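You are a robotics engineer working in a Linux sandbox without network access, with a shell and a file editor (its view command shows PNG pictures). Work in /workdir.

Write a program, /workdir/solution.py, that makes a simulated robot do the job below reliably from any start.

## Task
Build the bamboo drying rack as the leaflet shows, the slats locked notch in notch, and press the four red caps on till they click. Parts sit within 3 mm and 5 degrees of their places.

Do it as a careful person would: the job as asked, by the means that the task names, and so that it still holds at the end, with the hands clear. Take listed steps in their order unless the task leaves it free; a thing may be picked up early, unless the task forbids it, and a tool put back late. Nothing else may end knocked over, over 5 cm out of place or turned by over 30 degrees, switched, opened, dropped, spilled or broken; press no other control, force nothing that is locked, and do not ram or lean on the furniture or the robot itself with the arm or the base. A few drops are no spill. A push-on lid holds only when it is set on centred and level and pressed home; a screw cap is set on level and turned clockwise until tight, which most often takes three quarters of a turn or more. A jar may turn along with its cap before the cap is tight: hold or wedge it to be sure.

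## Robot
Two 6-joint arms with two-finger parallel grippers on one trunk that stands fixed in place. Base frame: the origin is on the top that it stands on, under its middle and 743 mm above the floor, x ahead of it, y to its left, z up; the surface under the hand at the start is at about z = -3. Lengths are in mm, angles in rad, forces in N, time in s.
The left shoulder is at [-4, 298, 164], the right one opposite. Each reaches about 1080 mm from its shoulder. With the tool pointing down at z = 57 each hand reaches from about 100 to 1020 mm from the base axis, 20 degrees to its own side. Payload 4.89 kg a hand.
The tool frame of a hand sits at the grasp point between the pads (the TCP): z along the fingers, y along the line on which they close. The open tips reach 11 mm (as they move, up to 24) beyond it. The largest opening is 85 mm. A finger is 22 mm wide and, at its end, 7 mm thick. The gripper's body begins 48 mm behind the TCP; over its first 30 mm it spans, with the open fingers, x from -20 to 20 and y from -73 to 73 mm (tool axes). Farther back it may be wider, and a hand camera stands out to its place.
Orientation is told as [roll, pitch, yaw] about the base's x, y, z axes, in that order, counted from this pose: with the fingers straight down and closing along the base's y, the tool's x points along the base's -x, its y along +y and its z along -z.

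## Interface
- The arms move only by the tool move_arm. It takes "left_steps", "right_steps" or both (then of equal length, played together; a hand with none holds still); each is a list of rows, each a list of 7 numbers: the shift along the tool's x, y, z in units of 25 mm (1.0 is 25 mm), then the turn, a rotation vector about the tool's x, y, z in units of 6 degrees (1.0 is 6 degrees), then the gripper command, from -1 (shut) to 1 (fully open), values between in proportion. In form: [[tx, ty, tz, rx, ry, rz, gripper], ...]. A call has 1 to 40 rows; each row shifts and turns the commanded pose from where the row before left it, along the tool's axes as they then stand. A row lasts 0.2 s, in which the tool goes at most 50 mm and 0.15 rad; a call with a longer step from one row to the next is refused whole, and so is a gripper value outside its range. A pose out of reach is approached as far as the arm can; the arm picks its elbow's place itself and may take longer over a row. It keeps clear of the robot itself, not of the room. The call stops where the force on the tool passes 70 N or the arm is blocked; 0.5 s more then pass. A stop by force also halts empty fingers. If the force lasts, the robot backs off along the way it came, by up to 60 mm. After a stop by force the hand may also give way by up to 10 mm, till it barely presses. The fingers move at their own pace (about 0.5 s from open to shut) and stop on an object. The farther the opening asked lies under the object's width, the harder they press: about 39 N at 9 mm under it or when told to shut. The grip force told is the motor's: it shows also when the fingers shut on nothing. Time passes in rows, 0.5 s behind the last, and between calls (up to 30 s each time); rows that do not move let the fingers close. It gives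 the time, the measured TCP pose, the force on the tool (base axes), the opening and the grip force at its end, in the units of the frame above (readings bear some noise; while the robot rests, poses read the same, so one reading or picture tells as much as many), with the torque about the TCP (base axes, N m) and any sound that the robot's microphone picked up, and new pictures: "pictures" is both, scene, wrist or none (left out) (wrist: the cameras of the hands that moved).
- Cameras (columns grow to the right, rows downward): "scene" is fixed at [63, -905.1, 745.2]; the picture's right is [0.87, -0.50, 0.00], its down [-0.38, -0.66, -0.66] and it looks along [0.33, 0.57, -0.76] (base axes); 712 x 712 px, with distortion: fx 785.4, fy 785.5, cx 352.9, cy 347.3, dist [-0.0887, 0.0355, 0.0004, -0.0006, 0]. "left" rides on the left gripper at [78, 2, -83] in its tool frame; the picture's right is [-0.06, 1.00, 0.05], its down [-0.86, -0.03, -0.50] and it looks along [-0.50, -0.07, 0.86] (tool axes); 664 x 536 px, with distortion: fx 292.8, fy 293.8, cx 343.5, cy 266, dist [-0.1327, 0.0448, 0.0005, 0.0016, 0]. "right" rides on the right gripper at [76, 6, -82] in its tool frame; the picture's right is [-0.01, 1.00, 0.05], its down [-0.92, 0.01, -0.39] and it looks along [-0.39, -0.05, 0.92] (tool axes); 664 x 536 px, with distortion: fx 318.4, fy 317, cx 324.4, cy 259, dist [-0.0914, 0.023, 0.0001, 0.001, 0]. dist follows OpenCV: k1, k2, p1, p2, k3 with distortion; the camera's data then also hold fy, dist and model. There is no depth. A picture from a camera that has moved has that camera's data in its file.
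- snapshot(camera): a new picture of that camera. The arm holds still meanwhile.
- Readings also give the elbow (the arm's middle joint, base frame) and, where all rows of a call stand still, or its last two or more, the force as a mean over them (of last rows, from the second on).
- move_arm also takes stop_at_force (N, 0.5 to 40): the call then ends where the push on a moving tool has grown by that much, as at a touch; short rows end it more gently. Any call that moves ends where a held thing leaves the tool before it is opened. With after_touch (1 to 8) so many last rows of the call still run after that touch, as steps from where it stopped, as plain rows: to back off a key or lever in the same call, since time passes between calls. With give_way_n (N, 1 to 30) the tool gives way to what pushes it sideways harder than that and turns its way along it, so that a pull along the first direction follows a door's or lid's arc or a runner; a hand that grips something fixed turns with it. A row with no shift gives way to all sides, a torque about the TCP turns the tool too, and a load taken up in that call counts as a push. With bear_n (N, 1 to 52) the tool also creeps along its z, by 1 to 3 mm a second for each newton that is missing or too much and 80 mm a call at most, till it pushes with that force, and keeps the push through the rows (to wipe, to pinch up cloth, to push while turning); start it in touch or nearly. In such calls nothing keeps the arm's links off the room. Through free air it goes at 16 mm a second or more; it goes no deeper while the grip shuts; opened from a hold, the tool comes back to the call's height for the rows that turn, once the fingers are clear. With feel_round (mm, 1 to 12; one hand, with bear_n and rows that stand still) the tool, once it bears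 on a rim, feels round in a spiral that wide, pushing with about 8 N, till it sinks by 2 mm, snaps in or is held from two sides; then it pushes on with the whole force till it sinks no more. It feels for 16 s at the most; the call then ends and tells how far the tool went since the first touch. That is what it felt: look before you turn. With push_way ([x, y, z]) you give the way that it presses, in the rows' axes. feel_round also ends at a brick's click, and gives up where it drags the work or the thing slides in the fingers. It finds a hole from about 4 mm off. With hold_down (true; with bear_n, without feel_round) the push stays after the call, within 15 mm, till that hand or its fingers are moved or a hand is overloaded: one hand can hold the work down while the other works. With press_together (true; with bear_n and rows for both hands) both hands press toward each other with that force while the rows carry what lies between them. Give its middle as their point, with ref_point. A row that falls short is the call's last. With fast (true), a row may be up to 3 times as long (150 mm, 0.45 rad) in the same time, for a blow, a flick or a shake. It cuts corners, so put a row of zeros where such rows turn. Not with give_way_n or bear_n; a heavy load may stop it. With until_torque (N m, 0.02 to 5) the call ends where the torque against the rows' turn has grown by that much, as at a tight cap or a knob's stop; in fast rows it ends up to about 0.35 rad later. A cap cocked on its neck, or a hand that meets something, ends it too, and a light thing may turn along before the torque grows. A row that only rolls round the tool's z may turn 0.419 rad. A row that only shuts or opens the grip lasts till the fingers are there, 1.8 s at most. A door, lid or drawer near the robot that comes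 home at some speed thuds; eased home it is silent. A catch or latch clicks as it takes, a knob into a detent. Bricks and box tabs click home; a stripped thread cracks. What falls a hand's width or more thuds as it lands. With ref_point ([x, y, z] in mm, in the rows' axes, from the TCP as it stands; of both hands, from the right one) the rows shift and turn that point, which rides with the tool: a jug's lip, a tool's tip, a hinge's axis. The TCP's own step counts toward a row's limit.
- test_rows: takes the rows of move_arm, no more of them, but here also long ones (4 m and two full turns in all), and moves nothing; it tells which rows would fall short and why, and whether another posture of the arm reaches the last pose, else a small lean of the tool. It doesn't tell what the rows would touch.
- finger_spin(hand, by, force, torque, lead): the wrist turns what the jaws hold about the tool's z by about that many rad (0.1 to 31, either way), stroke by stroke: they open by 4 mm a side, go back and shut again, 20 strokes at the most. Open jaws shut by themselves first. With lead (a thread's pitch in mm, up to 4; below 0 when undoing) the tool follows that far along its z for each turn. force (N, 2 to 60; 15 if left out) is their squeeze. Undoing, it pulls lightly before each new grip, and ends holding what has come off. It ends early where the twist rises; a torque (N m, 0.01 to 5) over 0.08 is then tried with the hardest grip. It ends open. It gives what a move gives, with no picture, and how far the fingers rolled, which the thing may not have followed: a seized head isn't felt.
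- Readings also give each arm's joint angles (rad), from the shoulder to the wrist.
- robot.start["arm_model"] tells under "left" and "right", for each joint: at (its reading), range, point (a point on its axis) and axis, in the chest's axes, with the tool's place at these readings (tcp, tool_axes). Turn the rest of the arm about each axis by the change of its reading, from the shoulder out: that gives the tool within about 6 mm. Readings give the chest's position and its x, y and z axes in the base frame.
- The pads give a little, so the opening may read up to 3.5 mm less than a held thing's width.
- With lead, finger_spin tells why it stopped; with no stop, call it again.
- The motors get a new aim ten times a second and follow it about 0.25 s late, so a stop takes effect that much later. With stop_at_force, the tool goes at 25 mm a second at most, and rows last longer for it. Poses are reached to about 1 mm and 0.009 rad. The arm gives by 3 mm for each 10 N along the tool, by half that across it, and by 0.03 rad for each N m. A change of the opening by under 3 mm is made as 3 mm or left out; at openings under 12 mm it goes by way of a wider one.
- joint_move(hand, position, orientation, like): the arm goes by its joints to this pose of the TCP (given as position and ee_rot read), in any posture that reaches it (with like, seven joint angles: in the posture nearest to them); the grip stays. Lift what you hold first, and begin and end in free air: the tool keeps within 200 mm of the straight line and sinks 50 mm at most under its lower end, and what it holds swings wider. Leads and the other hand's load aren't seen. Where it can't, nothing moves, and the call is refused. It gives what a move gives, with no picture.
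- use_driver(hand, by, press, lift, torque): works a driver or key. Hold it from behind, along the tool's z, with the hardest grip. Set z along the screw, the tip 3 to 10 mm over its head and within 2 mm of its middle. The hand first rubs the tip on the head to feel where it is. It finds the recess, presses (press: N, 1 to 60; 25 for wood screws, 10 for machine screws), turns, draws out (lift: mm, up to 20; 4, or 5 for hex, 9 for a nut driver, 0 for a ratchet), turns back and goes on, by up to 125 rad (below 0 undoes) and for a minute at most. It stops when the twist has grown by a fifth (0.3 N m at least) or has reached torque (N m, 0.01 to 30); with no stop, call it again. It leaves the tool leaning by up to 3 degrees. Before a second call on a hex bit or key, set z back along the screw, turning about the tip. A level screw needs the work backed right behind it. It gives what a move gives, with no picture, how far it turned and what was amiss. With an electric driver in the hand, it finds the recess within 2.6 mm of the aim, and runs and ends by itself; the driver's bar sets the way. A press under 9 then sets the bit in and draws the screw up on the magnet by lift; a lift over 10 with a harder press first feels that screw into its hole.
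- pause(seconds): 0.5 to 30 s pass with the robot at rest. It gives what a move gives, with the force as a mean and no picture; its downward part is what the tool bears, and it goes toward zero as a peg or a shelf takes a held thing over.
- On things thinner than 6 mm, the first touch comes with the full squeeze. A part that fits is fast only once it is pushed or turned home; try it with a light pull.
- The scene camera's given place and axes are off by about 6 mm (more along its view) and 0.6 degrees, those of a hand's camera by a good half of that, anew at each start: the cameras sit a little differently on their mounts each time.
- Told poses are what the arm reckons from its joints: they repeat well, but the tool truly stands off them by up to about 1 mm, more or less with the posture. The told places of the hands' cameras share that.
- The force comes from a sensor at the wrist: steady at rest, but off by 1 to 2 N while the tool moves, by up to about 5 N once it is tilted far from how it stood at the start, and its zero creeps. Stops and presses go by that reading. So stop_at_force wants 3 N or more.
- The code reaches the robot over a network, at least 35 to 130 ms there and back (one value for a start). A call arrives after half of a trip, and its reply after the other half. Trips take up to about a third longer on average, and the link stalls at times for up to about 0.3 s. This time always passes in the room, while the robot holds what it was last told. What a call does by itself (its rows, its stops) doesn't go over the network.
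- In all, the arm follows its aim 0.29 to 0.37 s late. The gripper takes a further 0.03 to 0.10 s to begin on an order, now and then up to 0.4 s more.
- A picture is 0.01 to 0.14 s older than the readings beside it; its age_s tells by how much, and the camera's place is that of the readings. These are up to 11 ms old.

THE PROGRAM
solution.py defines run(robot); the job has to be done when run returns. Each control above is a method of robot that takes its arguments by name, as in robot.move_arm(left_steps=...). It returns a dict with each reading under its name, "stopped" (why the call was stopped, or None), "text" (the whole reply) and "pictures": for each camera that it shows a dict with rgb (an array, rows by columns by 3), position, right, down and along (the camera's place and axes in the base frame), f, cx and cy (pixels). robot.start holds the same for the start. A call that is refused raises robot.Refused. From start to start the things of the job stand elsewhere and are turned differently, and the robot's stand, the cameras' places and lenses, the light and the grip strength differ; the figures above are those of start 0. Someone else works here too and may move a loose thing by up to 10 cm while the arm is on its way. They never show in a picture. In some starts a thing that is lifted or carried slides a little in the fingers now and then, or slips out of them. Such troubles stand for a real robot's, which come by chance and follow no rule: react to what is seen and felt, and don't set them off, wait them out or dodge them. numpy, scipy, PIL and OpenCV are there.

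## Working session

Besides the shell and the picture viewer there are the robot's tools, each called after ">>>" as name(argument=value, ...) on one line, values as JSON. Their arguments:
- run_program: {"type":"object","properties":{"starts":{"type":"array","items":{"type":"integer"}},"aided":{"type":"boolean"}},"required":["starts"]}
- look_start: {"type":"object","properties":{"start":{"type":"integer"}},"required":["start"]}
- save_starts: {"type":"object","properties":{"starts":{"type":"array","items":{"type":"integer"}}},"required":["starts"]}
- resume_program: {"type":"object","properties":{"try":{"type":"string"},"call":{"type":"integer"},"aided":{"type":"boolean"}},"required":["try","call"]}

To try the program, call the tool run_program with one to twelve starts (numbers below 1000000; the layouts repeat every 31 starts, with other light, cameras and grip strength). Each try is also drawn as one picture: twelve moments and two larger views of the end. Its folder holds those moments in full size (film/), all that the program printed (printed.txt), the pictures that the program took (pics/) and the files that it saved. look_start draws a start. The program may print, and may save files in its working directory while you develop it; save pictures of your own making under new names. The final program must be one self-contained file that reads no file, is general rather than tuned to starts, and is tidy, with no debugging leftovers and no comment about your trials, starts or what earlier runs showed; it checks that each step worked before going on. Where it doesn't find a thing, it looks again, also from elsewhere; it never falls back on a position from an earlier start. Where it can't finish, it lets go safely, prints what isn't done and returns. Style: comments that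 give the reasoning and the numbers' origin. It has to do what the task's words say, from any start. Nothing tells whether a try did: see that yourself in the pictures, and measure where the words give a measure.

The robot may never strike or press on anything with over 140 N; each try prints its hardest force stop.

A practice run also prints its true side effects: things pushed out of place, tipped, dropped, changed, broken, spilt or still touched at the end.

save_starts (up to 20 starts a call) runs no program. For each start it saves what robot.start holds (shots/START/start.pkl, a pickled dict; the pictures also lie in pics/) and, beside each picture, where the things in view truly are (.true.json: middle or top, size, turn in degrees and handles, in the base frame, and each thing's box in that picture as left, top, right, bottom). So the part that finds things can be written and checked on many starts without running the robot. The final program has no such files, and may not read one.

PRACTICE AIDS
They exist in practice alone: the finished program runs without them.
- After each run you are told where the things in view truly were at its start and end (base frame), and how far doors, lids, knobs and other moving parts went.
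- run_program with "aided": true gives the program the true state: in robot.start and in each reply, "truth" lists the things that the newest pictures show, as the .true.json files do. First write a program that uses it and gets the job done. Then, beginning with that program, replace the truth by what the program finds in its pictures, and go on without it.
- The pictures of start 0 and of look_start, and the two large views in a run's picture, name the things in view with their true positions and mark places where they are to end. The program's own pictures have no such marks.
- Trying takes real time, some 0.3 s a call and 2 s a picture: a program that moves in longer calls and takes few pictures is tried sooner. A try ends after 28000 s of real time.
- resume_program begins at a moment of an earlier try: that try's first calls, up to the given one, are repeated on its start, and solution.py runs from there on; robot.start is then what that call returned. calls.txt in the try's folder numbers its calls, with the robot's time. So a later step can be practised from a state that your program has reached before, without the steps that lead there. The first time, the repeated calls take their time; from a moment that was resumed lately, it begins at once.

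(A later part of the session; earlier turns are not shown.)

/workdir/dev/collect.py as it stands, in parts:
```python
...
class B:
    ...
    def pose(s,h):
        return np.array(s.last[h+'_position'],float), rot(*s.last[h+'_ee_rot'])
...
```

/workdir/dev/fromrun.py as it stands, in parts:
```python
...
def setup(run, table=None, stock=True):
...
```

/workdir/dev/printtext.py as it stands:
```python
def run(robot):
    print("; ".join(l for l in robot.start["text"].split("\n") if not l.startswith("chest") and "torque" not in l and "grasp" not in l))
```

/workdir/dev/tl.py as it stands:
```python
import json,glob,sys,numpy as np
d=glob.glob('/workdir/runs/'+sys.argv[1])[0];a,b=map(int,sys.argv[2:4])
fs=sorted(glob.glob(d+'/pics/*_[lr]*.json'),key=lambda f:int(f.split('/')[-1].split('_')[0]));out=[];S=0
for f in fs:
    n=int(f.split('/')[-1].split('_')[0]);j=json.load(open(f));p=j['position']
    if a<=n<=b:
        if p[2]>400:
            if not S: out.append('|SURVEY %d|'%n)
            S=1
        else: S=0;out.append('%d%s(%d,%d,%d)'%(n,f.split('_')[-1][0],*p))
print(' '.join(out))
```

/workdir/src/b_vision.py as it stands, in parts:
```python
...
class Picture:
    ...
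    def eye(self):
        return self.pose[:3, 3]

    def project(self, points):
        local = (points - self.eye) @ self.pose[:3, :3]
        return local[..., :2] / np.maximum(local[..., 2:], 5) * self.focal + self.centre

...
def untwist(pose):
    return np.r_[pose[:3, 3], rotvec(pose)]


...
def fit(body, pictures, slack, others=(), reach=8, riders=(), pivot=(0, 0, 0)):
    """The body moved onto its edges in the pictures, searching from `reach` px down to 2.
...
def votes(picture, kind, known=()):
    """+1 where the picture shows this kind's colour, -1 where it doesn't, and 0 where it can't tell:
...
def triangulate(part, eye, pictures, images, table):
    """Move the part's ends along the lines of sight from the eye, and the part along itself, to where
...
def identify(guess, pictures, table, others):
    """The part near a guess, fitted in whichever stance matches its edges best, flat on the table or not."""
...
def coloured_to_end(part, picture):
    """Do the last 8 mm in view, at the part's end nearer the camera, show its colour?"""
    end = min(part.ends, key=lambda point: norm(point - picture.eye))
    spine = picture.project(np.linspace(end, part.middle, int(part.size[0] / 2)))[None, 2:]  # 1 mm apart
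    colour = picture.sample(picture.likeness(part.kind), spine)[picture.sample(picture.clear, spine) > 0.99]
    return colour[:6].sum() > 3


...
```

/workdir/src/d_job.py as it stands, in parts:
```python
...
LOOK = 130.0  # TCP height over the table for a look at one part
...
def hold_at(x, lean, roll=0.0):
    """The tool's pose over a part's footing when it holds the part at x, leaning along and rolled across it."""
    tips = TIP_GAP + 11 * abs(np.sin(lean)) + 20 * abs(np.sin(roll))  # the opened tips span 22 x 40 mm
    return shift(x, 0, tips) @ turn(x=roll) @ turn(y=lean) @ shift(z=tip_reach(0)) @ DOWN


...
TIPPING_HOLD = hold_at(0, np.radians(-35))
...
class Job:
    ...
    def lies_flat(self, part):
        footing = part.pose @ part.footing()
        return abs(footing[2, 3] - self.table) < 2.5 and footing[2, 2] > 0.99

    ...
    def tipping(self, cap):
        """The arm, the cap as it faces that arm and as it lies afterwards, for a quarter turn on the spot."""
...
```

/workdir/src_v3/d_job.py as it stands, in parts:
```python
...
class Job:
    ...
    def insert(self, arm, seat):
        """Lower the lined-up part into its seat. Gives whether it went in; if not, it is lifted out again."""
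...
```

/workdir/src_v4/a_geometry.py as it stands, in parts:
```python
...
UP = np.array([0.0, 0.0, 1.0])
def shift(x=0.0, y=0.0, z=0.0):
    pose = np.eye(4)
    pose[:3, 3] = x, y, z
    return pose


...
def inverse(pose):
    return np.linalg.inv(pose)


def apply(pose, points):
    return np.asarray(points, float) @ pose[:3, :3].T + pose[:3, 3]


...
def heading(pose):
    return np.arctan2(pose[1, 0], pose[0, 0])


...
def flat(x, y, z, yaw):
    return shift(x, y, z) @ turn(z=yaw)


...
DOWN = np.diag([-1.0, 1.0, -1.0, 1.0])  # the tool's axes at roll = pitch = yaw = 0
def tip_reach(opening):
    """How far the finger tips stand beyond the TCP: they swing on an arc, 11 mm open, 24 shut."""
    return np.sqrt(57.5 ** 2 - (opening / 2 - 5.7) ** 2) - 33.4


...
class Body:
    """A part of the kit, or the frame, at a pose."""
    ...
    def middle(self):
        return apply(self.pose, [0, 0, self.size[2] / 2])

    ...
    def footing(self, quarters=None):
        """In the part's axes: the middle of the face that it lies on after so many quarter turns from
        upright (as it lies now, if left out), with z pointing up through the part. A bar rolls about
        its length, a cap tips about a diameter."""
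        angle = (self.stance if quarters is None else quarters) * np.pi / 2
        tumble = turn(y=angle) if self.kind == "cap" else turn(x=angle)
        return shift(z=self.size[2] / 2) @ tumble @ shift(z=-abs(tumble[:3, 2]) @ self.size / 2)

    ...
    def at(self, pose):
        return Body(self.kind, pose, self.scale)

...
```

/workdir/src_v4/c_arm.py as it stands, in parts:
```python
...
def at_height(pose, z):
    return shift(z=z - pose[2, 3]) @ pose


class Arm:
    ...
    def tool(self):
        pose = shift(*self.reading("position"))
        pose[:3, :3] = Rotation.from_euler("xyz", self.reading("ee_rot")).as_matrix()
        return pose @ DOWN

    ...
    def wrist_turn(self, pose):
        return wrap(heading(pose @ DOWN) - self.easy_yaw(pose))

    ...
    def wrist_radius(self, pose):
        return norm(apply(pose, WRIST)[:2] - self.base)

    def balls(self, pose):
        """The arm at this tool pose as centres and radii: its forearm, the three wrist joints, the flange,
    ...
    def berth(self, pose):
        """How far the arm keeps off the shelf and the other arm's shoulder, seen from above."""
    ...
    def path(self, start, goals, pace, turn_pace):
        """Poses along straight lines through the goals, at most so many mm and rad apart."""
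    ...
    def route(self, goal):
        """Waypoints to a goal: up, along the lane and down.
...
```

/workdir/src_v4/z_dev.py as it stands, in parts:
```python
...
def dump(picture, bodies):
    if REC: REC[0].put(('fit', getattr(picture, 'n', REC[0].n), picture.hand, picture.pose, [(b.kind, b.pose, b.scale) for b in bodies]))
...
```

```bash
cd /workdir && python3 dev/tl.py 039_start3101 600 1800
```

```text
600l(186,86,176) |SURVEY 610| 633r(372,-96,212) 635r(263,-108,212) 637r(211,-204,212) 639r(259,-302,211) 641r(368,-319,210) 646r(267,-152,203) 647r(267,-152,123) 657r(344,-130,211) 659r(235,-141,212) 661r(182,-238,212) 663r(230,-336,212) 665r(338,-354,210) 671r(217,-247,203) 672r(217,-247,123) 681r(342,-129,211) 683r(233,-141,211) 685r(180,-237,211) 687r(229,-335,211) 689r(338,-352,211) 695r(215,-247,203) 697r(215,-248,123) 706r(341,-130,212) 708r(232,-143,212) 710r(179,-238,211) 712r(228,-336,211) 714r(336,-354,210) 720r(215,-247,203) 721r(216,-247,123) 730r(341,-129,211) 732r(233,-141,211) 734r(180,-238,211) 737r(229,-335,211) 739r(337,-352,211) 745r(214,-245,202) 746r(215,-245,123) 755r(342,-129,211) 757r(233,-141,211) 759r(181,-238,211) 761r(229,-335,211) 763r(337,-352,211) 769r(216,-248,203) 770r(216,-248,123) 780r(342,-130,211) 782r(234,-141,211) 784r(181,-238,211) 786r(229,-335,211) 788r(337,-353,210) 794r(215,-246,203) 795r(215,-245,123) 804r(342,-129,211) 806r(233,-141,211) 808r(181,-238,212) 810r(229,-336,212) 812r(338,-352,211) 818r(216,-245,203) 819r(215,-246,123) 829r(342,-130,211) 831r(234,-141,211) 833r(181,-238,211) 835r(229,-336,211) 837r(338,-352,211) |SURVEY 840| 866r(216,-247,204) 867r(216,-247,123) 877r(342,-129,211) 879r(233,-141,211) 881r(181,-237,212) 883r(230,-335,211) 885r(337,-352,211) 891r(216,-246,203) 892r(216,-246,123) 901r(341,-129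,211) 903r(233,-141,211) 905r(180,-238,211) 907r(229,-335,211) 909r(337,-352,211) 915r(216,-248,203) 916r(215,-249,123) 926r(342,-129,211) 928r(233,-141,211) 930r(181,-237,211) 932r(229,-336,211) 934r(337,-352,212) 940r(216,-249,203) 941r(215,-249,123) 950r(342,-130,211) 952r(234,-141,211) 954r(181,-237,212) 956r(229,-336,211) 958r(336,-352,211) 964r(216,-247,203) 965r(215,-247,123) 974r(342,-129,211) 977r(233,-141,211) 979r(181,-237,212) 981r(229,-336,211) 983r(337,-352,211) 985r(315,-368,141) 986r(318,-382,58) |SURVEY 996| 1017r(363,-112,211) 1019r(255,-124,212) 1021r(202,-221,211) 1023r(250,-319,212) 1025r(359,-335,211) 1031r(239,-243,204) 1032r(240,-243,124) 1041r(341,-130,211) 1043r(233,-142,211) 1045r(180,-238,212) 1047r(229,-336,211) 1049r(337,-353,211) 1055r(216,-250,203) 1056r(216,-250,123) 1065r(343,-130,211) 1067r(233,-141,212) 1069r(181,-238,212) 1071r(229,-336,212) 1073r(338,-352,212) 1079r(215,-246,203) 1080r(215,-246,123) 1090r(341,-129,211) 1092r(233,-142,211) 1094r(180,-238,211) 1096r(229,-336,211) 1098r(337,-352,211) 1104r(216,-248,203) 1105r(215,-248,123) |SURVEY 1115| 1137r(364,-42,211) 1139r(255,-55,211) 1141r(202,-151,210) 1143r(251,-250,211) 1145r(358,-266,211) 1151r(279,-227,203) 1152r(280,-226,124) 1161r(342,-129,211) 1163r(233,-140,211) 1165r(180,-237,211) 1167r(229,-335,211) 1169r(337,-352,211) 1175r(216,-245,203) 1176r(216,-245,124) 1185r(342,-130,211) 1187r(234,-142,212) 1189r(181,-238,212) 1191r(230,-336,211) 1193r(337,-352,211) 1199r(216,-247,203) 1200r(215,-247,122) 1209r(341,-129,211) 1212r(234,-142,212) 1214r(181,-238,211) 1216r(229,-336,211) 1218r(337,-353,212) 1224r(215,-248,203) 1225r(215,-248,123) 1234r(342,-129,211) 1236r(233,-141,211) 1238r(181,-237,212) 1240r(229,-335,211) 1242r(338,-352,211) 1248r(217,-248,203) 1249r(217,-248,123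) 1258r(342,-130,212) 1260r(233,-142,211) 1262r(181,-238,211) 1264r(229,-336,212) 1266r(337,-352,211) 1272r(216,-249,203) 1273r(216,-248,123) 1283r(342,-129,211) 1285r(233,-141,211) 1287r(181,-237,211) 1289r(229,-336,211) 1291r(337,-352,211) 1293r(314,-368,140) 1294r(315,-382,58) |SURVEY 1304| 1325r(370,-102,211) 1327r(262,-114,210) 1329r(209,-210,210) 1331r(257,-308,211) 1333r(366,-325,211) 1421r(280,-145,203) 1422r(280,-144,124) 1431r(340,-128,211) 1433r(232,-141,211) 1435r(180,-237,211) 1437r(229,-336,211) 1439r(337,-351,211) 1445r(215,-241,203) 1446r(215,-241,123) 1455r(342,-129,211) 1457r(233,-141,211) 1459r(181,-237,211) 1461r(228,-336,211) 1463r(337,-353,211) 1469r(214,-244,203) 1470r(215,-243,123) 1480r(342,-130,212) 1482r(234,-141,212) 1484r(180,-238,211) 1486r(229,-336,211) 1488r(336,-353,211) 1494r(215,-247,203) 1495r(216,-246,123) 1504r(342,-130,211) 1506r(233,-141,211) 1508r(181,-237,211) 1510r(229,-336,211) 1512r(338,-352,211) 1518r(216,-244,203) 1519r(215,-245,123) 1528r(342,-129,211) 1530r(233,-141,211) 1532r(181,-238,211) 1534r(229,-336,211) 1536r(337,-352,211) 1542r(215,-243,202) 1543r(215,-243,122) 1552r(342,-128,211) 1554r(234,-141,211) 1557r(182,-237,212) 1559r(229,-335,211) 1561r(338,-352,211) 1567r(216,-244,203) 1568r(216,-245,123) 1577r(342,-129,211) 1579r(233,-141,211) 1581r(180,-237,211) 1583r(229,-336,211) 1585r(337,-353,211) 1591r(215,-246,202) 1592r(216,-246,123) 1601r(342,-129,212) 1603r(234,-141,211) 1605r(181,-237,212) 1607r(229,-336,211) 1609r(337,-353,212) |SURVEY 1612| 1636r(315,-368,141) 1637r(316,-382,58) 1648r(342,-130,209) 1650r(233,-141,210) 1652r(180,-238,210) 1654r(229,-336,210) 1656r(336,-353,210) 1666r(215,-230,203) 1667r(215,-230,123) 1670r(221,103,177) 1671r(220,103,177) 1683r(229,95,213)
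```

```bash
cd /workdir && cat > /tmp/a.py <<'EOF'
import sys; sys.path.insert(0,'/workdir/dev')
from fromrun import *
np.set_printoptions(precision=1, suppress=True)
J,pics,load=setup('039_start3101',table=-7)
pickle.dump([(p.kind,p.pose) for p in J.loose],open('/tmp/loose.pkl','wb'))
print([(p.kind,p.middle[:2].round().tolist(), round(np.degrees(heading(p.pose)))) for p in J.loose])
tiles=[]
def crop(p,pt,r=45):
    u,v=p.project(np.array(pt,float)).round().astype(int)
    im=cv2.getRectSubPix(p.rgb,(2*r,2*r),(float(u),float(v))); return cv2.resize(im,(200,200),interpolation=cv2.INTER_CUBIC)
rows=[]
for ns_ in ([633,635,637,639,641,646,647],[657,659,661,663,665,671,672],[681,683,685,687,689,695,697],[974,977,979,981,983,985,986]):
    ps=[load(n) for n in ns_]
    c=apply(ps[2].tool,[-35,0,0]); c[2]=J.table
    g=Body('cap',shift(*c),J.scale)
    g=triangulate(g,g.middle+430*UP,ps[:5],[votes(p,'cap',[]) for p in ps[:5]],J.table)
    part=identify(g,ps[:5],J.table,[])
    print(ns_[0],part.middle,part.stance,J.lies_flat(part),np.degrees(heading(part.pose@part.footing())),part.match,part.all.round(),part.ratios)
    rows.append(np.hstack([crop(p,part.middle) for p in ps]))
Image.fromarray(np.vstack(rows)).save('v/m.png')
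EOF
python3 /tmp/a.py
```

```text
#0 shelf [229.2 -541.4] -7.45Traceback (most recent call last):
  File "/tmp/a.py", line 4, in <module>
    J,pics,load=setup('039_start3101',table=-7)
                ~~~~~^^^^^^^^^^^^^^^^^^^^^^^^^^
  File "/workdir/dev/fromrun.py", line 25, in setup
    if stock: J.take_stock(pics[:10])
              ~~~~~~~~~~~~^^^^^^^^^^^
  File "sol", line 1182, in take_stock
  File "sol", line 1192, in inspect
  File "sol", line 1192, in <genexpr>
  File "sol", line 1080, in reaches
  File "sol", line 1065, in use
  File "sol", line 1061, in park
  File "sol", line 902, in go
  File "sol", line 886, in move
AttributeError: 'types.SimpleNamespace' object has no attribute 'move_arm'
```

View /workdir/v/m.png

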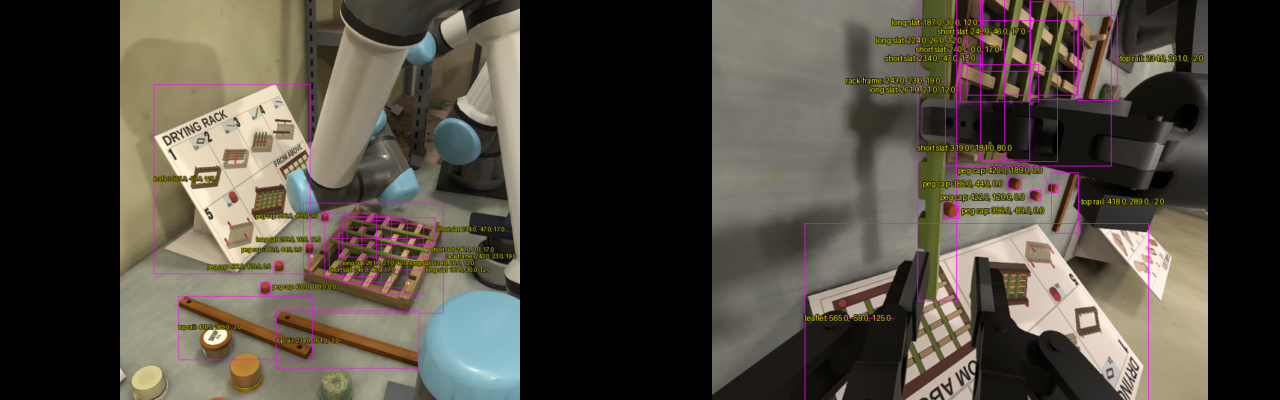

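```bash
cd /workdir && sed -i "s/table=-7)/table=-7,stock=False)/" /tmp/a.py && python3 /tmp/a.py; python3 dev/tl.py 039_start3101 0 70
```

```text
#0 shelf [229.2 -541.4] -7.45
[]
633 [ 330.4 -207.3    1.4] 1 True 143.45076434306014 0.9049295774647887 [59. 55. 71. 65. 50. 62. 52. 64. 46. 49. 90. 90. 90. 90.] [ 8.3 28.3]
657 [ 299.3 -239.7    1.2] 1 True 98.69791074157342 0.8801369863013698 [52. 55. 59. 60. 60. 60. 82. 81. 87. 84. 88. 83. 58. 66.] [14.5 32.3]
681 [ 299.1 -241.     1.4] 1 True 96.33733904116963 0.8972602739726028 [54. 55. 62. 64. 62. 61. 88. 86. 90. 88. 87. 85. 63. 65.] [15.1 36.4]
974 [ 299.2 -240.6    1.4] 1 True 95.50839831615956 0.8972602739726028 [54. 55. 59. 61. 59. 59. 90. 83. 85. 83. 84. 84. 59. 66.] [12.3 29.8]
0l(456,173,393) 0r(513,-298,381) |SURVEY 5| 32r(262,39,301) 35r(231,19,280) 37r(262,-40,260) 41l(261,0,300) 44l(231,19,280) 46l(260,78,260) 57r(276,-207,210) 60r(168,-169,210) 62r(226,-345,210) 65r(274,-443,211) 67r(323,-479,211)
```

View /workdir/v/m.png

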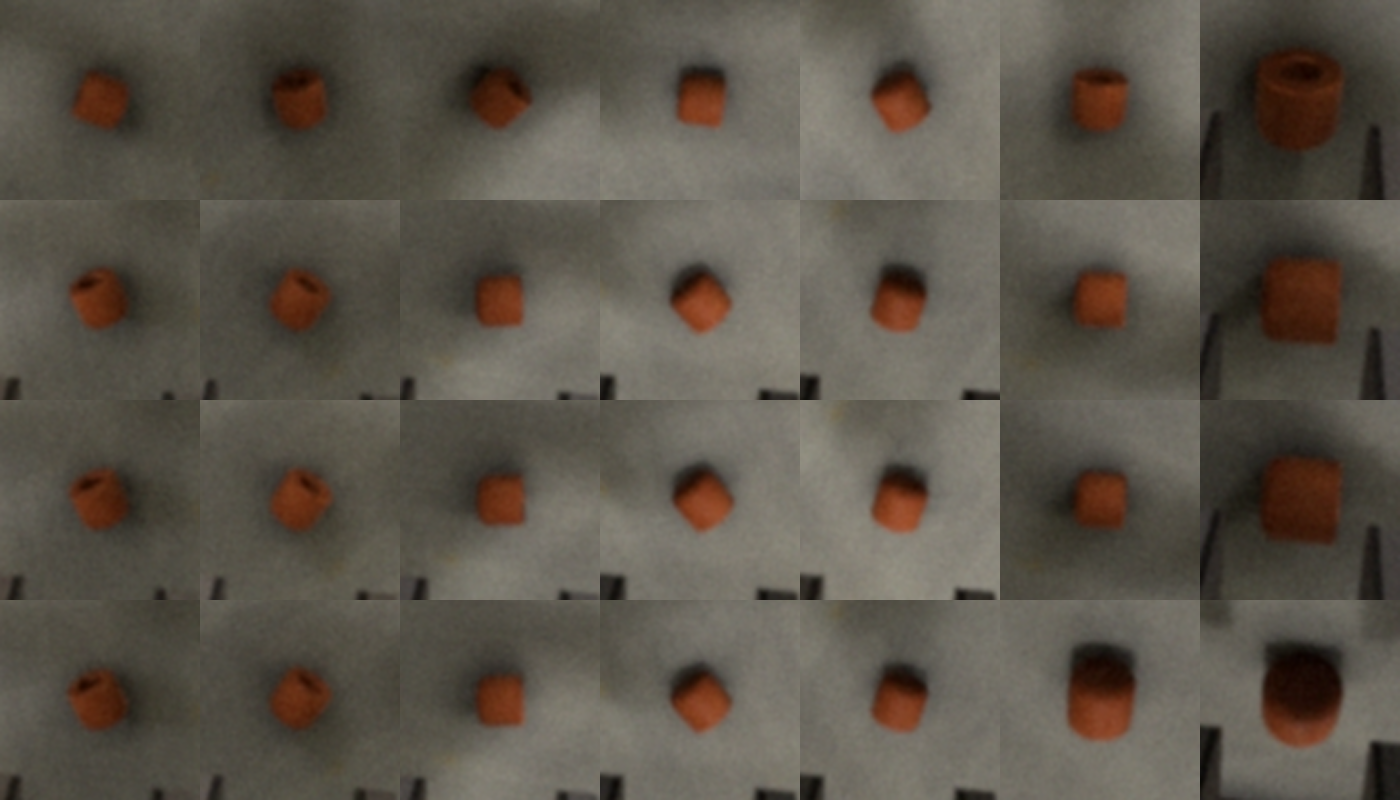

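```bash
cd /workdir && python3 dev/tl.py 039_start3105 330 520; cat runs/039_start3105/printed.txt; cat > /tmp/b.py <<'EOF'
import sys; sys.path.insert(0,'/workdir/dev')
from fromrun import *
np.set_printoptions(precision=1, suppress=True)
J,pics,load=setup('039_start3101',table=-7,stock=False)
a=J.arms['right']
for yaw in (75,83,90,94,96,98,105,115):
    cap=Body('cap',np.eye(4),J.scale); before=cap.at(flat(299.2,-240.6,-7,np.radians(yaw))@inverse(cap.footing(1)))
    after = cap.at(before.pose @ before.footing() @ inverse(before.footing(before.stance - 1)))
    hold = before.footing() @ TIPPING_HOLD
    tools = before.pose @ hold, after.pose @ hold, after.pose @ hold @ shift(z=-30)
    x, y, z = np.concatenate([a.balls(tool)[0][4:] for tool in tools]).T
    print(yaw,x.min(),(350+.7*z-x).min(),[round(a.berth(t)) for t in tools],[round(a.wrist_radius(t)) for t in tools],[round(a.wrist_turn(t),2) for t in tools])
EOF
python3 /tmp/b.py; python3 dev/tl.py 039_start3101 480 610
```

```text
|SURVEY 330| 338r(295,-185,209) 339r(294,-185,129) 343r(292,-85,184) 355r(296,-71,218) 360l(383,78,204) 361l(383,78,125) 366l(383,55,179) 378l(374,46,214) 383r(434,-54,209) 384r(432,-56,209) 386r(433,-56,129) 390r(278,43,184) 403r(289,36,219)
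cap: the part doesn't lie in the fingers as it was taken
The rack is built and its four caps are pressed on.
#0 shelf [229.2 -541.4] -7.45
75 109.42528772708717 26.319581493897886 [91, 205, 225] [202, 490, 512] [np.float64(1.87), np.float64(0.66), np.float64(0.63)]
83 134.0684907199653 36.256941775058806 [65, 204, 223] [223, 477, 499] [np.float64(1.96), np.float64(0.75), np.float64(0.72)]
90 156.55565295977556 45.8306211859412 [44, 201, 220] [241, 464, 485] [np.float64(2.04), np.float64(0.83), np.float64(0.79)]
94 169.65236808979165 51.61208415723422 [33, 199, 218] [251, 456, 477] [np.float64(2.09), np.float64(0.88), np.float64(0.84)]
96 176.2422217190673 54.57626485364807 [28, 198, 216] [257, 452, 472] [np.float64(2.11), np.float64(0.9), np.float64(0.86)]
98 182.84923000120506 56.27846406017227 [23, 196, 215] [262, 447, 467] [np.float64(2.13), np.float64(0.93), np.float64(0.88)]
105 186.22655177098162 47.87424879065867 [10, 191, 208] [281, 431, 450] [np.float64(2.21), np.float64(1.01), np.float64(0.96)]
115 146.22018959855282 26.696444304719364 [7, 183, 196] [307, 405, 422] [np.float64(2.32), np.float64(1.14), np.float64(1.09)]
480r(313,-271,208) 484r(152,-144,203) 485r(152,-144,124) 488r(322,-84,177) 499r(323,-71,212) 505l(300,309,201) 506l(299,309,200) 507l(298,309,121) 510l(164,126,174) 511l(165,126,175) 521l(163,112,211) 526r(312,-86,203) 528r(313,-85,123) 532r(279,-43,179) 547r(273,-34,213) 552l(307,47,201) 553l(308,47,122) 558l(179,-29,175) 559l(177,-29,176) 570l(186,-19,211) 574l(343,124,201) 575l(343,123,122) 579l(295,87,175) 591l(285,80,211) 595l(342,192,202) 596l(341,192,122) 600l(186,86,176) |SURVEY 610|
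```

```bash
cd /workdir && cat > /tmp/b.py <<'EOF'
import sys; sys.path.insert(0,'/workdir/dev')
from fromrun import *
np.set_printoptions(precision=1, suppress=True)
J,pics,load=setup('039_start3101',table=-7,stock=False)
for n in (671,695,720,745,769,794,818,866,891,915,940,964,985,1055,1079,1104,1175,1199,1224,1248,1272,1293,1445,1469,1636):
    p=load(n); print(n,p.tool[:3,3],Rotation.from_matrix((p.tool@DOWN)[:3,:3]).as_euler('xyz',degrees=True))
a=J.arms['right']; a.aim=load(689).tool; J.active=a; J.arms['left'].aim=J.arms['left'].parking
for yaw in (85,88,90,92,94,96,98,100,105):
    cap=Body('cap',np.eye(4),J.scale); before=cap.at(flat(299.2,-240.6,-7,np.radians(yaw))@inverse(cap.footing(1)))
    after = cap.at(before.pose @ before.footing() @ inverse(before.footing(before.stance - 1)))
    hold = before.footing() @ TIPPING_HOLD
    tools = before.pose @ hold, after.pose @ hold, after.pose @ hold @ shift(z=-30)
    goals=a.route(at_height(tools[0], J.table + LOOK))+[shift(z=-8) @ tool for tool in tools]
    print(yaw,bool(J.tipping(before)),min(map(a.berth, a.path(goals[0], goals[1:], 25, 0.2))))
load.opening=17
ims=[load(n).rgb[250:550,230:530] for n in (579,596,600)]
J,pics,load=setup('039_start3105',stock=False)
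print(sorted(load.index)[-40:])
Image.fromarray(np.hstack(ims)).resize((1350,450)).save('v/m.png')
EOF
python3 /tmp/b.py; python3 dev/tl.py 039_start3105 270 332
```

```text
#0 shelf [229.2 -541.4] -7.45
671 [ 300.1 -240.   123.1] [0.2 0.1 6.6]
695 [ 298.9 -241.1  122.6] [-0.3 -0.   6.8]
720 [ 299.2 -241.5  123.1] [-0.  -0.4  6.2]
745 [ 298.7 -241.5  122.4] [-0.1 -0.4  4.9]
769 [ 299.2 -241.8  122.6] [-0.2  0.1  6.5]
794 [ 298.8 -241.2  122.3] [-0.   0.1  5.6]
818 [ 299.4 -240.   122.7] [-0.1 -0.   5.9]
866 [ 299.7 -240.5  123.4] [0.3 0.1 6.2]
891 [ 299.8 -240.6  122.9] [0.  0.2 6.1]
915 [ 299.2 -240.9  122.8] [-0.2  0.   7.2]
940 [ 299.5 -241.3  122.9] [-0.2  0.   7.4]
964 [ 299.5 -241.5  122.9] [-0.2  0.1  6.1]
985 [ 301.2 -254.3  123. ] [ -0.1 -34.9  98.8]
1055 [ 299.4 -242.9  122.9] [0.1 0.1 6.8]
1079 [ 298.7 -241.7  122.7] [0.  0.2 4.8]
1104 [ 299.9 -241.6  122.9] [-0.2 -0.   6.7]
1175 [ 300.  -239.   123.3] [-0.1 -0.   6.5]
1199 [ 299.5 -240.6  122.6] [-0.2  0.1  7.1]
1224 [ 298.8 -242.1  122.7] [-0.2 -0.1  6.5]
1248 [ 300.2 -241.7  122.7] [-0.1  0.2  6.9]
1272 [ 299.2 -242.   122.8] [-0.2  0.2  7.2]
1293 [ 301.6 -254.4  122.3] [  0.1 -35.   97.6]
1445 [ 298.8 -240.9  122.8] [-0.1  0.1  2.5]
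1469 [ 298.2 -240.3  122.9] [-0.1 -0.2  4.9]
1636 [ 300.8 -254.3  122.6] [ -0.1 -34.9  98.6]
85 True 42.91497198100281
88 True 40.91103702236221
90 True 38.516841723691385
92 True 35.625005559408024
94 True 32.898984229675676
96 True 27.780562953314814
98 True 23.037015194365566
100 True 18.73471501963354
105 True 10.391208756905158
#0 shelf [445.4 -596.0] 11.46
[229, 234, 235, 236, 240, 250, 254, 255, 258, 270, 276, 277, 281, 293, 297, 298, 302, 314, 316, 319, 321, 323, 325, 328, 330, 332, 334, 338, 339, 343, 355, 360, 361, 366, 378, 383, 384, 386, 390, 403]
270l(230,50,214) 276r(423,-122,208) 277r(422,-121,128) 281r(402,-73,182) 293r(391,-63,219) 297r(411,-8,208) 298r(412,-8,129) 302r(292,-84,182) |SURVEY 314|
```

View /workdir/v/m.png

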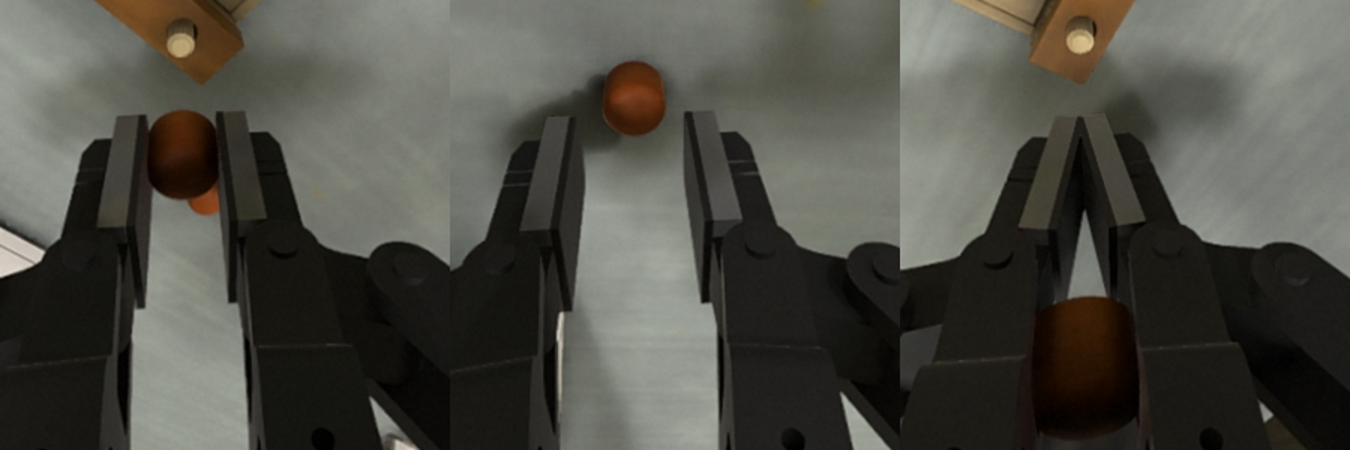

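```bash
cd /workdir && cat > /tmp/b.py <<'EOF'
import sys; sys.path.insert(0,'/workdir/dev')
from fromrun import *
np.set_printoptions(precision=1, suppress=True)
J,pics,load=setup('039_start3105',stock=False)
load.opening=18
ims=[load(n).rgb[250:550,230:530] for n in (281,298,302,343)]
Image.fromarray(np.hstack(ims)).resize((1600,400)).save('v/m.png')
a=J.arms['right']
for n in (281,302,343,390):
    p=load(n); part=Body('cap',p.tool@inverse(hold_at(0,0)),J.scale); held=inverse(hold_at(0,0))
    pads = apply(inverse(held), [0, 0, tip_reach(0) - 7])
    for reach in (4,16,40):
        s=fit(part,[p],[3,.5,.5,.001,.001,.001],reach=reach,pivot=pads); print(n,reach,round(s.match,2),s.spread[0],untwist(inverse(part.pose)@s.pose)[:3],coloured_to_end(s,p))
EOF
python3 /tmp/b.py; cat runs/039_start3102/printed.txt runs/039_start3107/printed.txt; python3 dev/tl.py 039_start3102 0 500
```

```text
#0 shelf [445.4 -596.0] 11.46
281 4 1.0 0.34583262264597325 [-0.7  0.   0.1] True
281 16 1.0 0.3456614089743291 [-0.7  0.   0.1] True
281 40 1.0 0.34589511401775713 [-0.7  0.   0.1] True
302 4 0.48 0.4146192112045751 [0.2 0.  0. ] False
302 16 0.48 0.4146192112045751 [0.2 0.  0. ] False
302 40 0.48 0.4146192112045751 [0.2 0.  0. ] False
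343 4 1.0 0.3387640583533478 [-1.   0.1 -0.1] True
343 16 1.0 0.3386418592937451 [-1.   0.1 -0.1] True
343 40 1.0 0.338752987612195 [-1.   0.1 -0.1] True
390 4 1.0 0.33374544717879173 [-0.6  0.1 -0. ] True
390 16 1.0 0.33372996674190125 [-0.6  0.1 -0. ] True
390 40 1.0 0.33375855941666505 [-0.6  0.1 -0. ] True
The rack is built and its four caps are pressed on.
long slat: the part has slipped out of the fingers
short slat: the part has slipped out of the fingers
cap: the part has slipped out of the fingers
cap: the right arm stopped: stopped in row 3 (right hand): the force on the tool passed its limit at 77 N (the readings are from after the stop); the commanded pose is now the measured one
The rack is built and its four caps are pressed on.
0l(467,125,374) |SURVEY 0| 31r(304,73,299) 34r(273,53,279) 36r(303,-6,259) 40l(303,34,300) 43l(273,54,279) 45l(303,114,259) 57r(189,-140,208) 58r(190,-140,128) 63r(193,126,182) 79r(203,126,218) 83r(189,-183,208) 84r(187,-183,208) 85r(186,-183,128) 89r(190,83,181) 100r(201,83,217) 105r(175,-224,208) 106r(174,-224,128) 110r(190,41,182) 120r(200,41,217) 125r(358,-269,207) 126r(357,-270,127) 130r(189,0,181) 140r(198,-1,218) 144r(199,-306,219) 146r(202,-304,139) 149r(351,-27,195) 160r(351,-28,218) 164r(236,-377,219) 165r(240,-378,141) 169r(299,-24,195) 181r(299,-27,217) 185r(248,-418,219) 186r(252,-419,140) 190r(247,-22,195) 203r(246,-26,217) 210r(293,-458,202) 211r(293,-456,205) 212r(293,-453,128) 223r(217,-142,218) 224r(221,-142,140) 227r(193,-22,193) 237r(193,-23,218) 243l(150,213,202) 244l(152,214,202) 245l(152,215,123) 248l(192,160,176) 262l(206,159,213) 266l(212,266,203) 267l(212,267,123) 271l(182,-51,177) 280l(199,-52,213) 285l(390,99,203) 286l(389,98,123) 290l(359,122,178) 302l(346,115,212) 307r(360,-65,208) 308r(359,-65,128) 312r(353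,-15,182) 325r(343,-10,218) 334l(322,-172,203) 335l(322,-173,123) 340l(187,109,177) 352l(195,94,212) 356l(383,303,203) 358l(383,303,202) 359l(384,302,123) 364l(192,-2,178) 378l(204,5,213)
```

View /workdir/v/m.png

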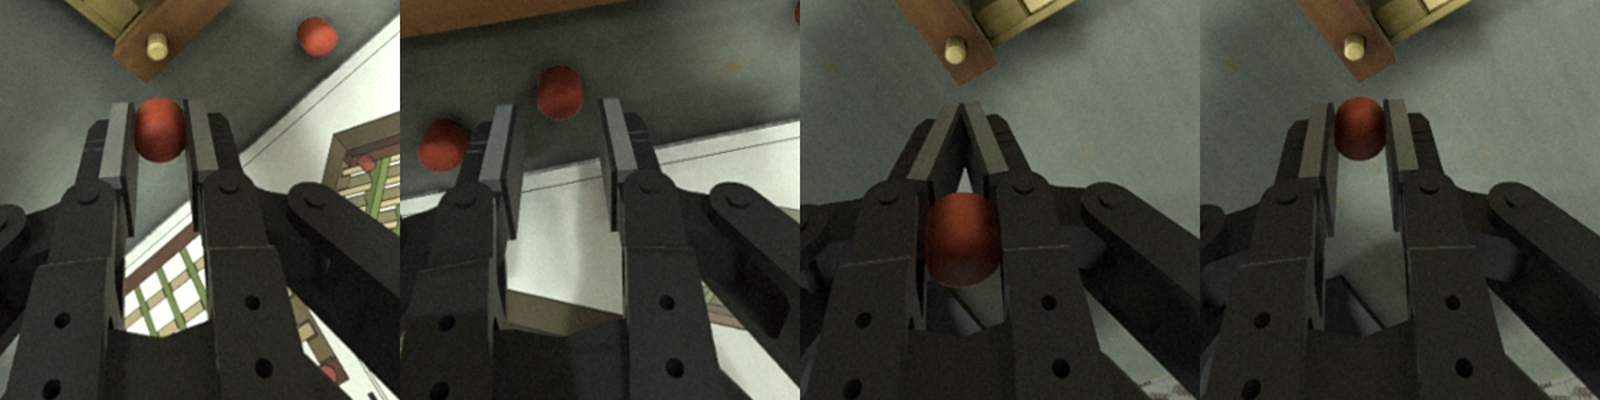

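```bash
cd /workdir && cat runs/039_start3102/pics/212_right.json | head -c 700; echo; cat > dev/tc.py <<'EOF'
"""calls with durations, with the pictures' camera places merged in by time: RUN from_pic to_pic"""
import json,glob,sys
d=glob.glob('/workdir/runs/'+sys.argv[1])[0];a,b=map(int,sys.argv[2:4])
P=[]
for f in glob.glob(d+'/pics/*_[lr]*.json'):
    n=int(f.split('/')[-1].split('_')[0]);j=json.load(open(f))
    if a<=n<=b: P.append((j.get('time_s',j.get('t')),n,f.split('_')[-1][0],j['position']))
P.sort();last=0;out=[]
for l in open(d+'/calls.txt'):
    n,t,_,name=l.split()[:4];t=float(t)
    if P[0][0]-.5<=t<=P[-1][0]+.5:
        p=[q for q in P if abs(q[0]-t)<.26 and name!='test_rows']
        out.append(('t' if name=='test_rows' else '%s:%.1f'%(n,t-last))+''.join('[%d%s %d,%d,%d]\n'%(q[1],q[2],*q[3]) for q in p))
    last=t
print(' '.join(out))
EOF
python3 dev/tc.py 039_start3102 57 400
```

```text
{"position": [293.1, -453.2, 128.2], "right": [-0.0785, 0.9877, -0.1353], "down": [0.907, 0.127, 0.4014], "along": [0.4136, -0.0912, -0.9059], "f": 323.1, "cx": 339.8, "cy": 269.5, "fy": 322.7, "dist": [-0.1586, 0.0339, 0.0007, 0.0002, 0], "model": "radial", "age_s": 0.032}Traceback (most recent call last):
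  File "/workdir/dev/tc.py", line 11, in <module>
    if P[0][0]-.5<=t<=P[-1][0]+.5:
       ~~~~~~~^~~
TypeError: unsupported operand type(s) for -: 'NoneType' and 'float'
```

```bash
cd /workdir && cat > dev/tc.py <<'EOF'
"""calls with durations: RUN from to"""
import glob,sys
d=glob.glob('/workdir/runs/'+sys.argv[1])[0];a,b=map(int,sys.argv[2:4]);last=0;out=[]
for l in open(d+'/calls.txt'):
    n,t,_,name=l.split()[:4];t=float(t)
    if a<=int(n)<=b: out.append('t' if name=='test_rows' else '%s:%.1f'%(n,t-last))
    last=t
print(' '.join(out))
EOF
python3 dev/tc.py 039_start3102 40 400; echo; python3 dev/tl.py 039_start3107 420 900
```

```text
40:1.4 41:35.5 t t t 45:4.8 46:2.3 47:5.8 48:1.5 49:4.8 50:1.3 51:2.3 52:1.6 53:1.5 54:1.6 55:1.5 56:5.9 57:1.5 58:1.4 59:2.3 60:5.6 61:1.1 62:1.8 t t t 66:3.6 67:1.6 68:2.3 69:5.8 70:1.5 71:4.8 72:1.3 73:2.4 74:5.8 75:1.5 76:1.4 77:2.3 78:5.6 79:1.1 80:1.7 t t t 84:3.8 85:2.4 86:6.0 87:1.5 88:4.8 89:1.4 90:2.3 91:6.0 92:1.5 93:1.4 94:2.3 95:5.6 96:1.1 97:1.8 t t t 101:4.3 102:2.4 103:6.0 104:1.6 105:5.7 106:1.4 107:2.3 108:5.9 109:1.6 110:1.3 111:2.2 112:5.5 113:1.2 114:1.7 t t t 118:3.6 119:2.3 120:6.0 121:1.6 122:5.5 123:1.7 124:2.2 125:6.2 126:1.5 127:1.4 128:2.1 129:5.6 130:1.1 131:1.7 t t t 135:5.8 136:2.3 137:6.0 138:1.6 139:6.0 140:1.7 141:2.1 142:1.6 143:1.5 144:5.9 145:1.6 146:1.3 147:1.8 148:5.7 149:1.1 150:1.8 t t t 154:5.6 155:2.4 156:5.8 157:1.5 158:6.4 159:1.9 160:2.1 161:1.6 162:1.5 163:1.6 164:5.8 165:1.6 166:1.3 167:1.8 168:5.7 169:1.2 170:1.7 t t t t t 176:5.2 177:1.6 178:2.3 179:6.0 180:0.8 181:4.2 182:3.6 183:3.5 184:1.6 185:1.4 t t 188:2.4 189:2.3 190:5.7 191:1.5 192:5.4 193:2.0 194:2.1 195:6.0 196:1.5 197:1.3 198:2.2 199:5.5 200:1.2 201:1.7 202:6.3 t t t 206:4.6 207:1.6 208:2.3 209:6.0 210:1.5 211:2.6 212:1.9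 213:1.8 214:1.6 215:1.5 216:1.6 217:1.5 218:7.4 219:1.5 220:1.3 221:2.1 222:6.0 223:1.2 224:1.7 t t t 228:2.1 229:2.3 230:6.0 231:1.5 232:5.0 233:2.2 234:1.7 235:7.3 236:1.6 237:1.3 238:2.0 239:6.0 240:1.1 241:1.8 t t t 245:3.8 246:2.3 247:5.9 248:1.5 t 250:2.9 251:2.1 252:1.8 253:3.3 254:2.0 255:1.9 256:1.4 257:0.9 258:1.8 259:5.2 260:1.1 261:1.5 262:6.1 t t t 266:5.2 267:2.3 268:5.9 269:1.5 t 271:2.4 272:2.2 273:1.8 274:1.5 275:3.6 276:1.9 277:2.0 278:1.3 279:1.0 280:1.7 281:5.6 282:1.1 283:1.5 t t t t 288:5.0 t t t 292:5.6 293:2.2 294:5.8 295:1.5 t 297:8.8 298:2.2 299:1.8 300:1.6 301:3.3 302:1.9 303:2.0 304:1.3 305:1.0 306:1.7 307:5.0 308:1.1 309:1.6 t t t 313:6.2 314:1.6 315:2.3 316:5.9 317:1.5 t 319:8.8 320:1.6 321:2.4 322:1.7 323:1.6 324:1.5 325:3.2 326:1.9 327:2.0 328:1.3 329:1.0 330:1.7 331:5.3 332:1.1 333:1.6 334:8.2

422r(417,-153,206) 423r(417,-153,126) 427r(408,-193,180) 428r(409,-194,179) 440r(397,-186,215) 444r(483,-270,205) 445r(484,-270,125) 449r(285,-198,179) 461r(291,-185,215) 466l(436,44,208) 467l(435,45,128) 471l(393,0,182) |SURVEY 475| 499r(486,107,215) 501r(383,90,216) 503r(337,-2,215) 505r(387,-93,215) 507r(491,-105,215) 512r(391,51,206) 513r(392,52,144) 514r(393,52,138) |SURVEY 520| 544r(495,110,215) 546r(392,93,214) 548r(347,0,215) 550r(397,-91,215) 552r(501,-101,215) 557l(456,-1,239) 558l(457,0,240) 559l(471,1,158) 570r(366,-278,216) 572r(263,-294,215) 574r(218,-387,215) 576r(268,-479,215) 578r(372,-490,216) 580r(322,-508,148) 581r(320,-522,66) 591r(368,-279,213) 593r(264,-295,214) 596r(219,-389,214) 598r(269,-480,214) 600r(373,-491,214) 604r(454,-93,206) 605r(454,-93,126) 609r(402,-32,181) 620r(393,-44,215) 624r(254,-381,206) 625r(254,-381,126) 631r(283,-55,181) 632r(283,-55,181) 643r(291,-67,215)
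```

```bash
cd /workdir && cp dev/printtext.py solution.py && cat > /tmp/b.py <<'EOF'
import sys; sys.path.insert(0,'/workdir/dev')
from fromrun import *
np.set_printoptions(precision=1, suppress=True)
J,pics,load=setup('039_start3102',stock=False)
p=load(212); print(p.tool[:3,3],Rotation.from_matrix((p.tool@DOWN)[:3,:3]).as_euler('xyz',degrees=True), J.table); ims=[p.rgb]
J,pics,load=setup('039_start3107',stock=False); print(J.table)
for n in (503,512,513,514,548,559):
    p=load(n); print(n,p.tool[:3,3],Rotation.from_matrix((p.tool@DOWN)[:3,:3]).as_euler('xyz',degrees=True))
    if n!=513: ims.append(p.rgb)
ims=[cv2.resize(i,(560,466)) for i in ims]
Image.fromarray(np.vstack([np.hstack(ims[:3]),np.hstack(ims[3:])])).save('v/m.png')
EOF
python3 /tmp/b.py; python3 dev/tc.py 039_start3107 410 480
```

```text
#0 shelf [295.0 -551.0] -2.86
[ 374.7 -467.9   45.6] [-10.1   0.    4.2] -6.7286277684111155
#0 shelf [466.2 -682.6] 7.45
-2.0015603115047886
503 [415.7   0.6 138.1] [ 0.1  0.1 -0. ]
512 [449.3  -0.9 128.9] [ -0.1  -0.  -43.8]
513 [449.6  -0.7  66.4] [ -1.    0.1 -43.8]
514 [449.3  -1.3  60.2] [ -2.    0.3 -43.8]
548 [425.4   3.  137.5] [0.  0.2 0.2]
559 [490.7   7.2  46.5] [-0.  35.   6.4]
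410:1.2 411:1.6 412:6.9 t t t 416:6.0 417:2.4 418:5.9 419:1.7 t 421:1.8 422:1.7 423:1.4 t 425:6.2 t 427:2.2 428:5.4 t 430:4.0 431:1.6 t 433:2.2 t 435:2.2 t 437:2.4 t 439:1.8 t 441:1.8 442:1.6 t 444:2.2 t 446:2.0 t 448:8.9 t 450:4.6 t 452:4.5 t 454:4.4 t 456:4.7 t t t 460:7.5 461:3.0 462:1.1 463:1.5 464:1.0 465:1.4 466:5.6 t 468:4.2 t 470:2.3 471:5.6 t 473:4.0 t 475:2.2 t 477:2.2 t 479:2.4 480:1.7
```

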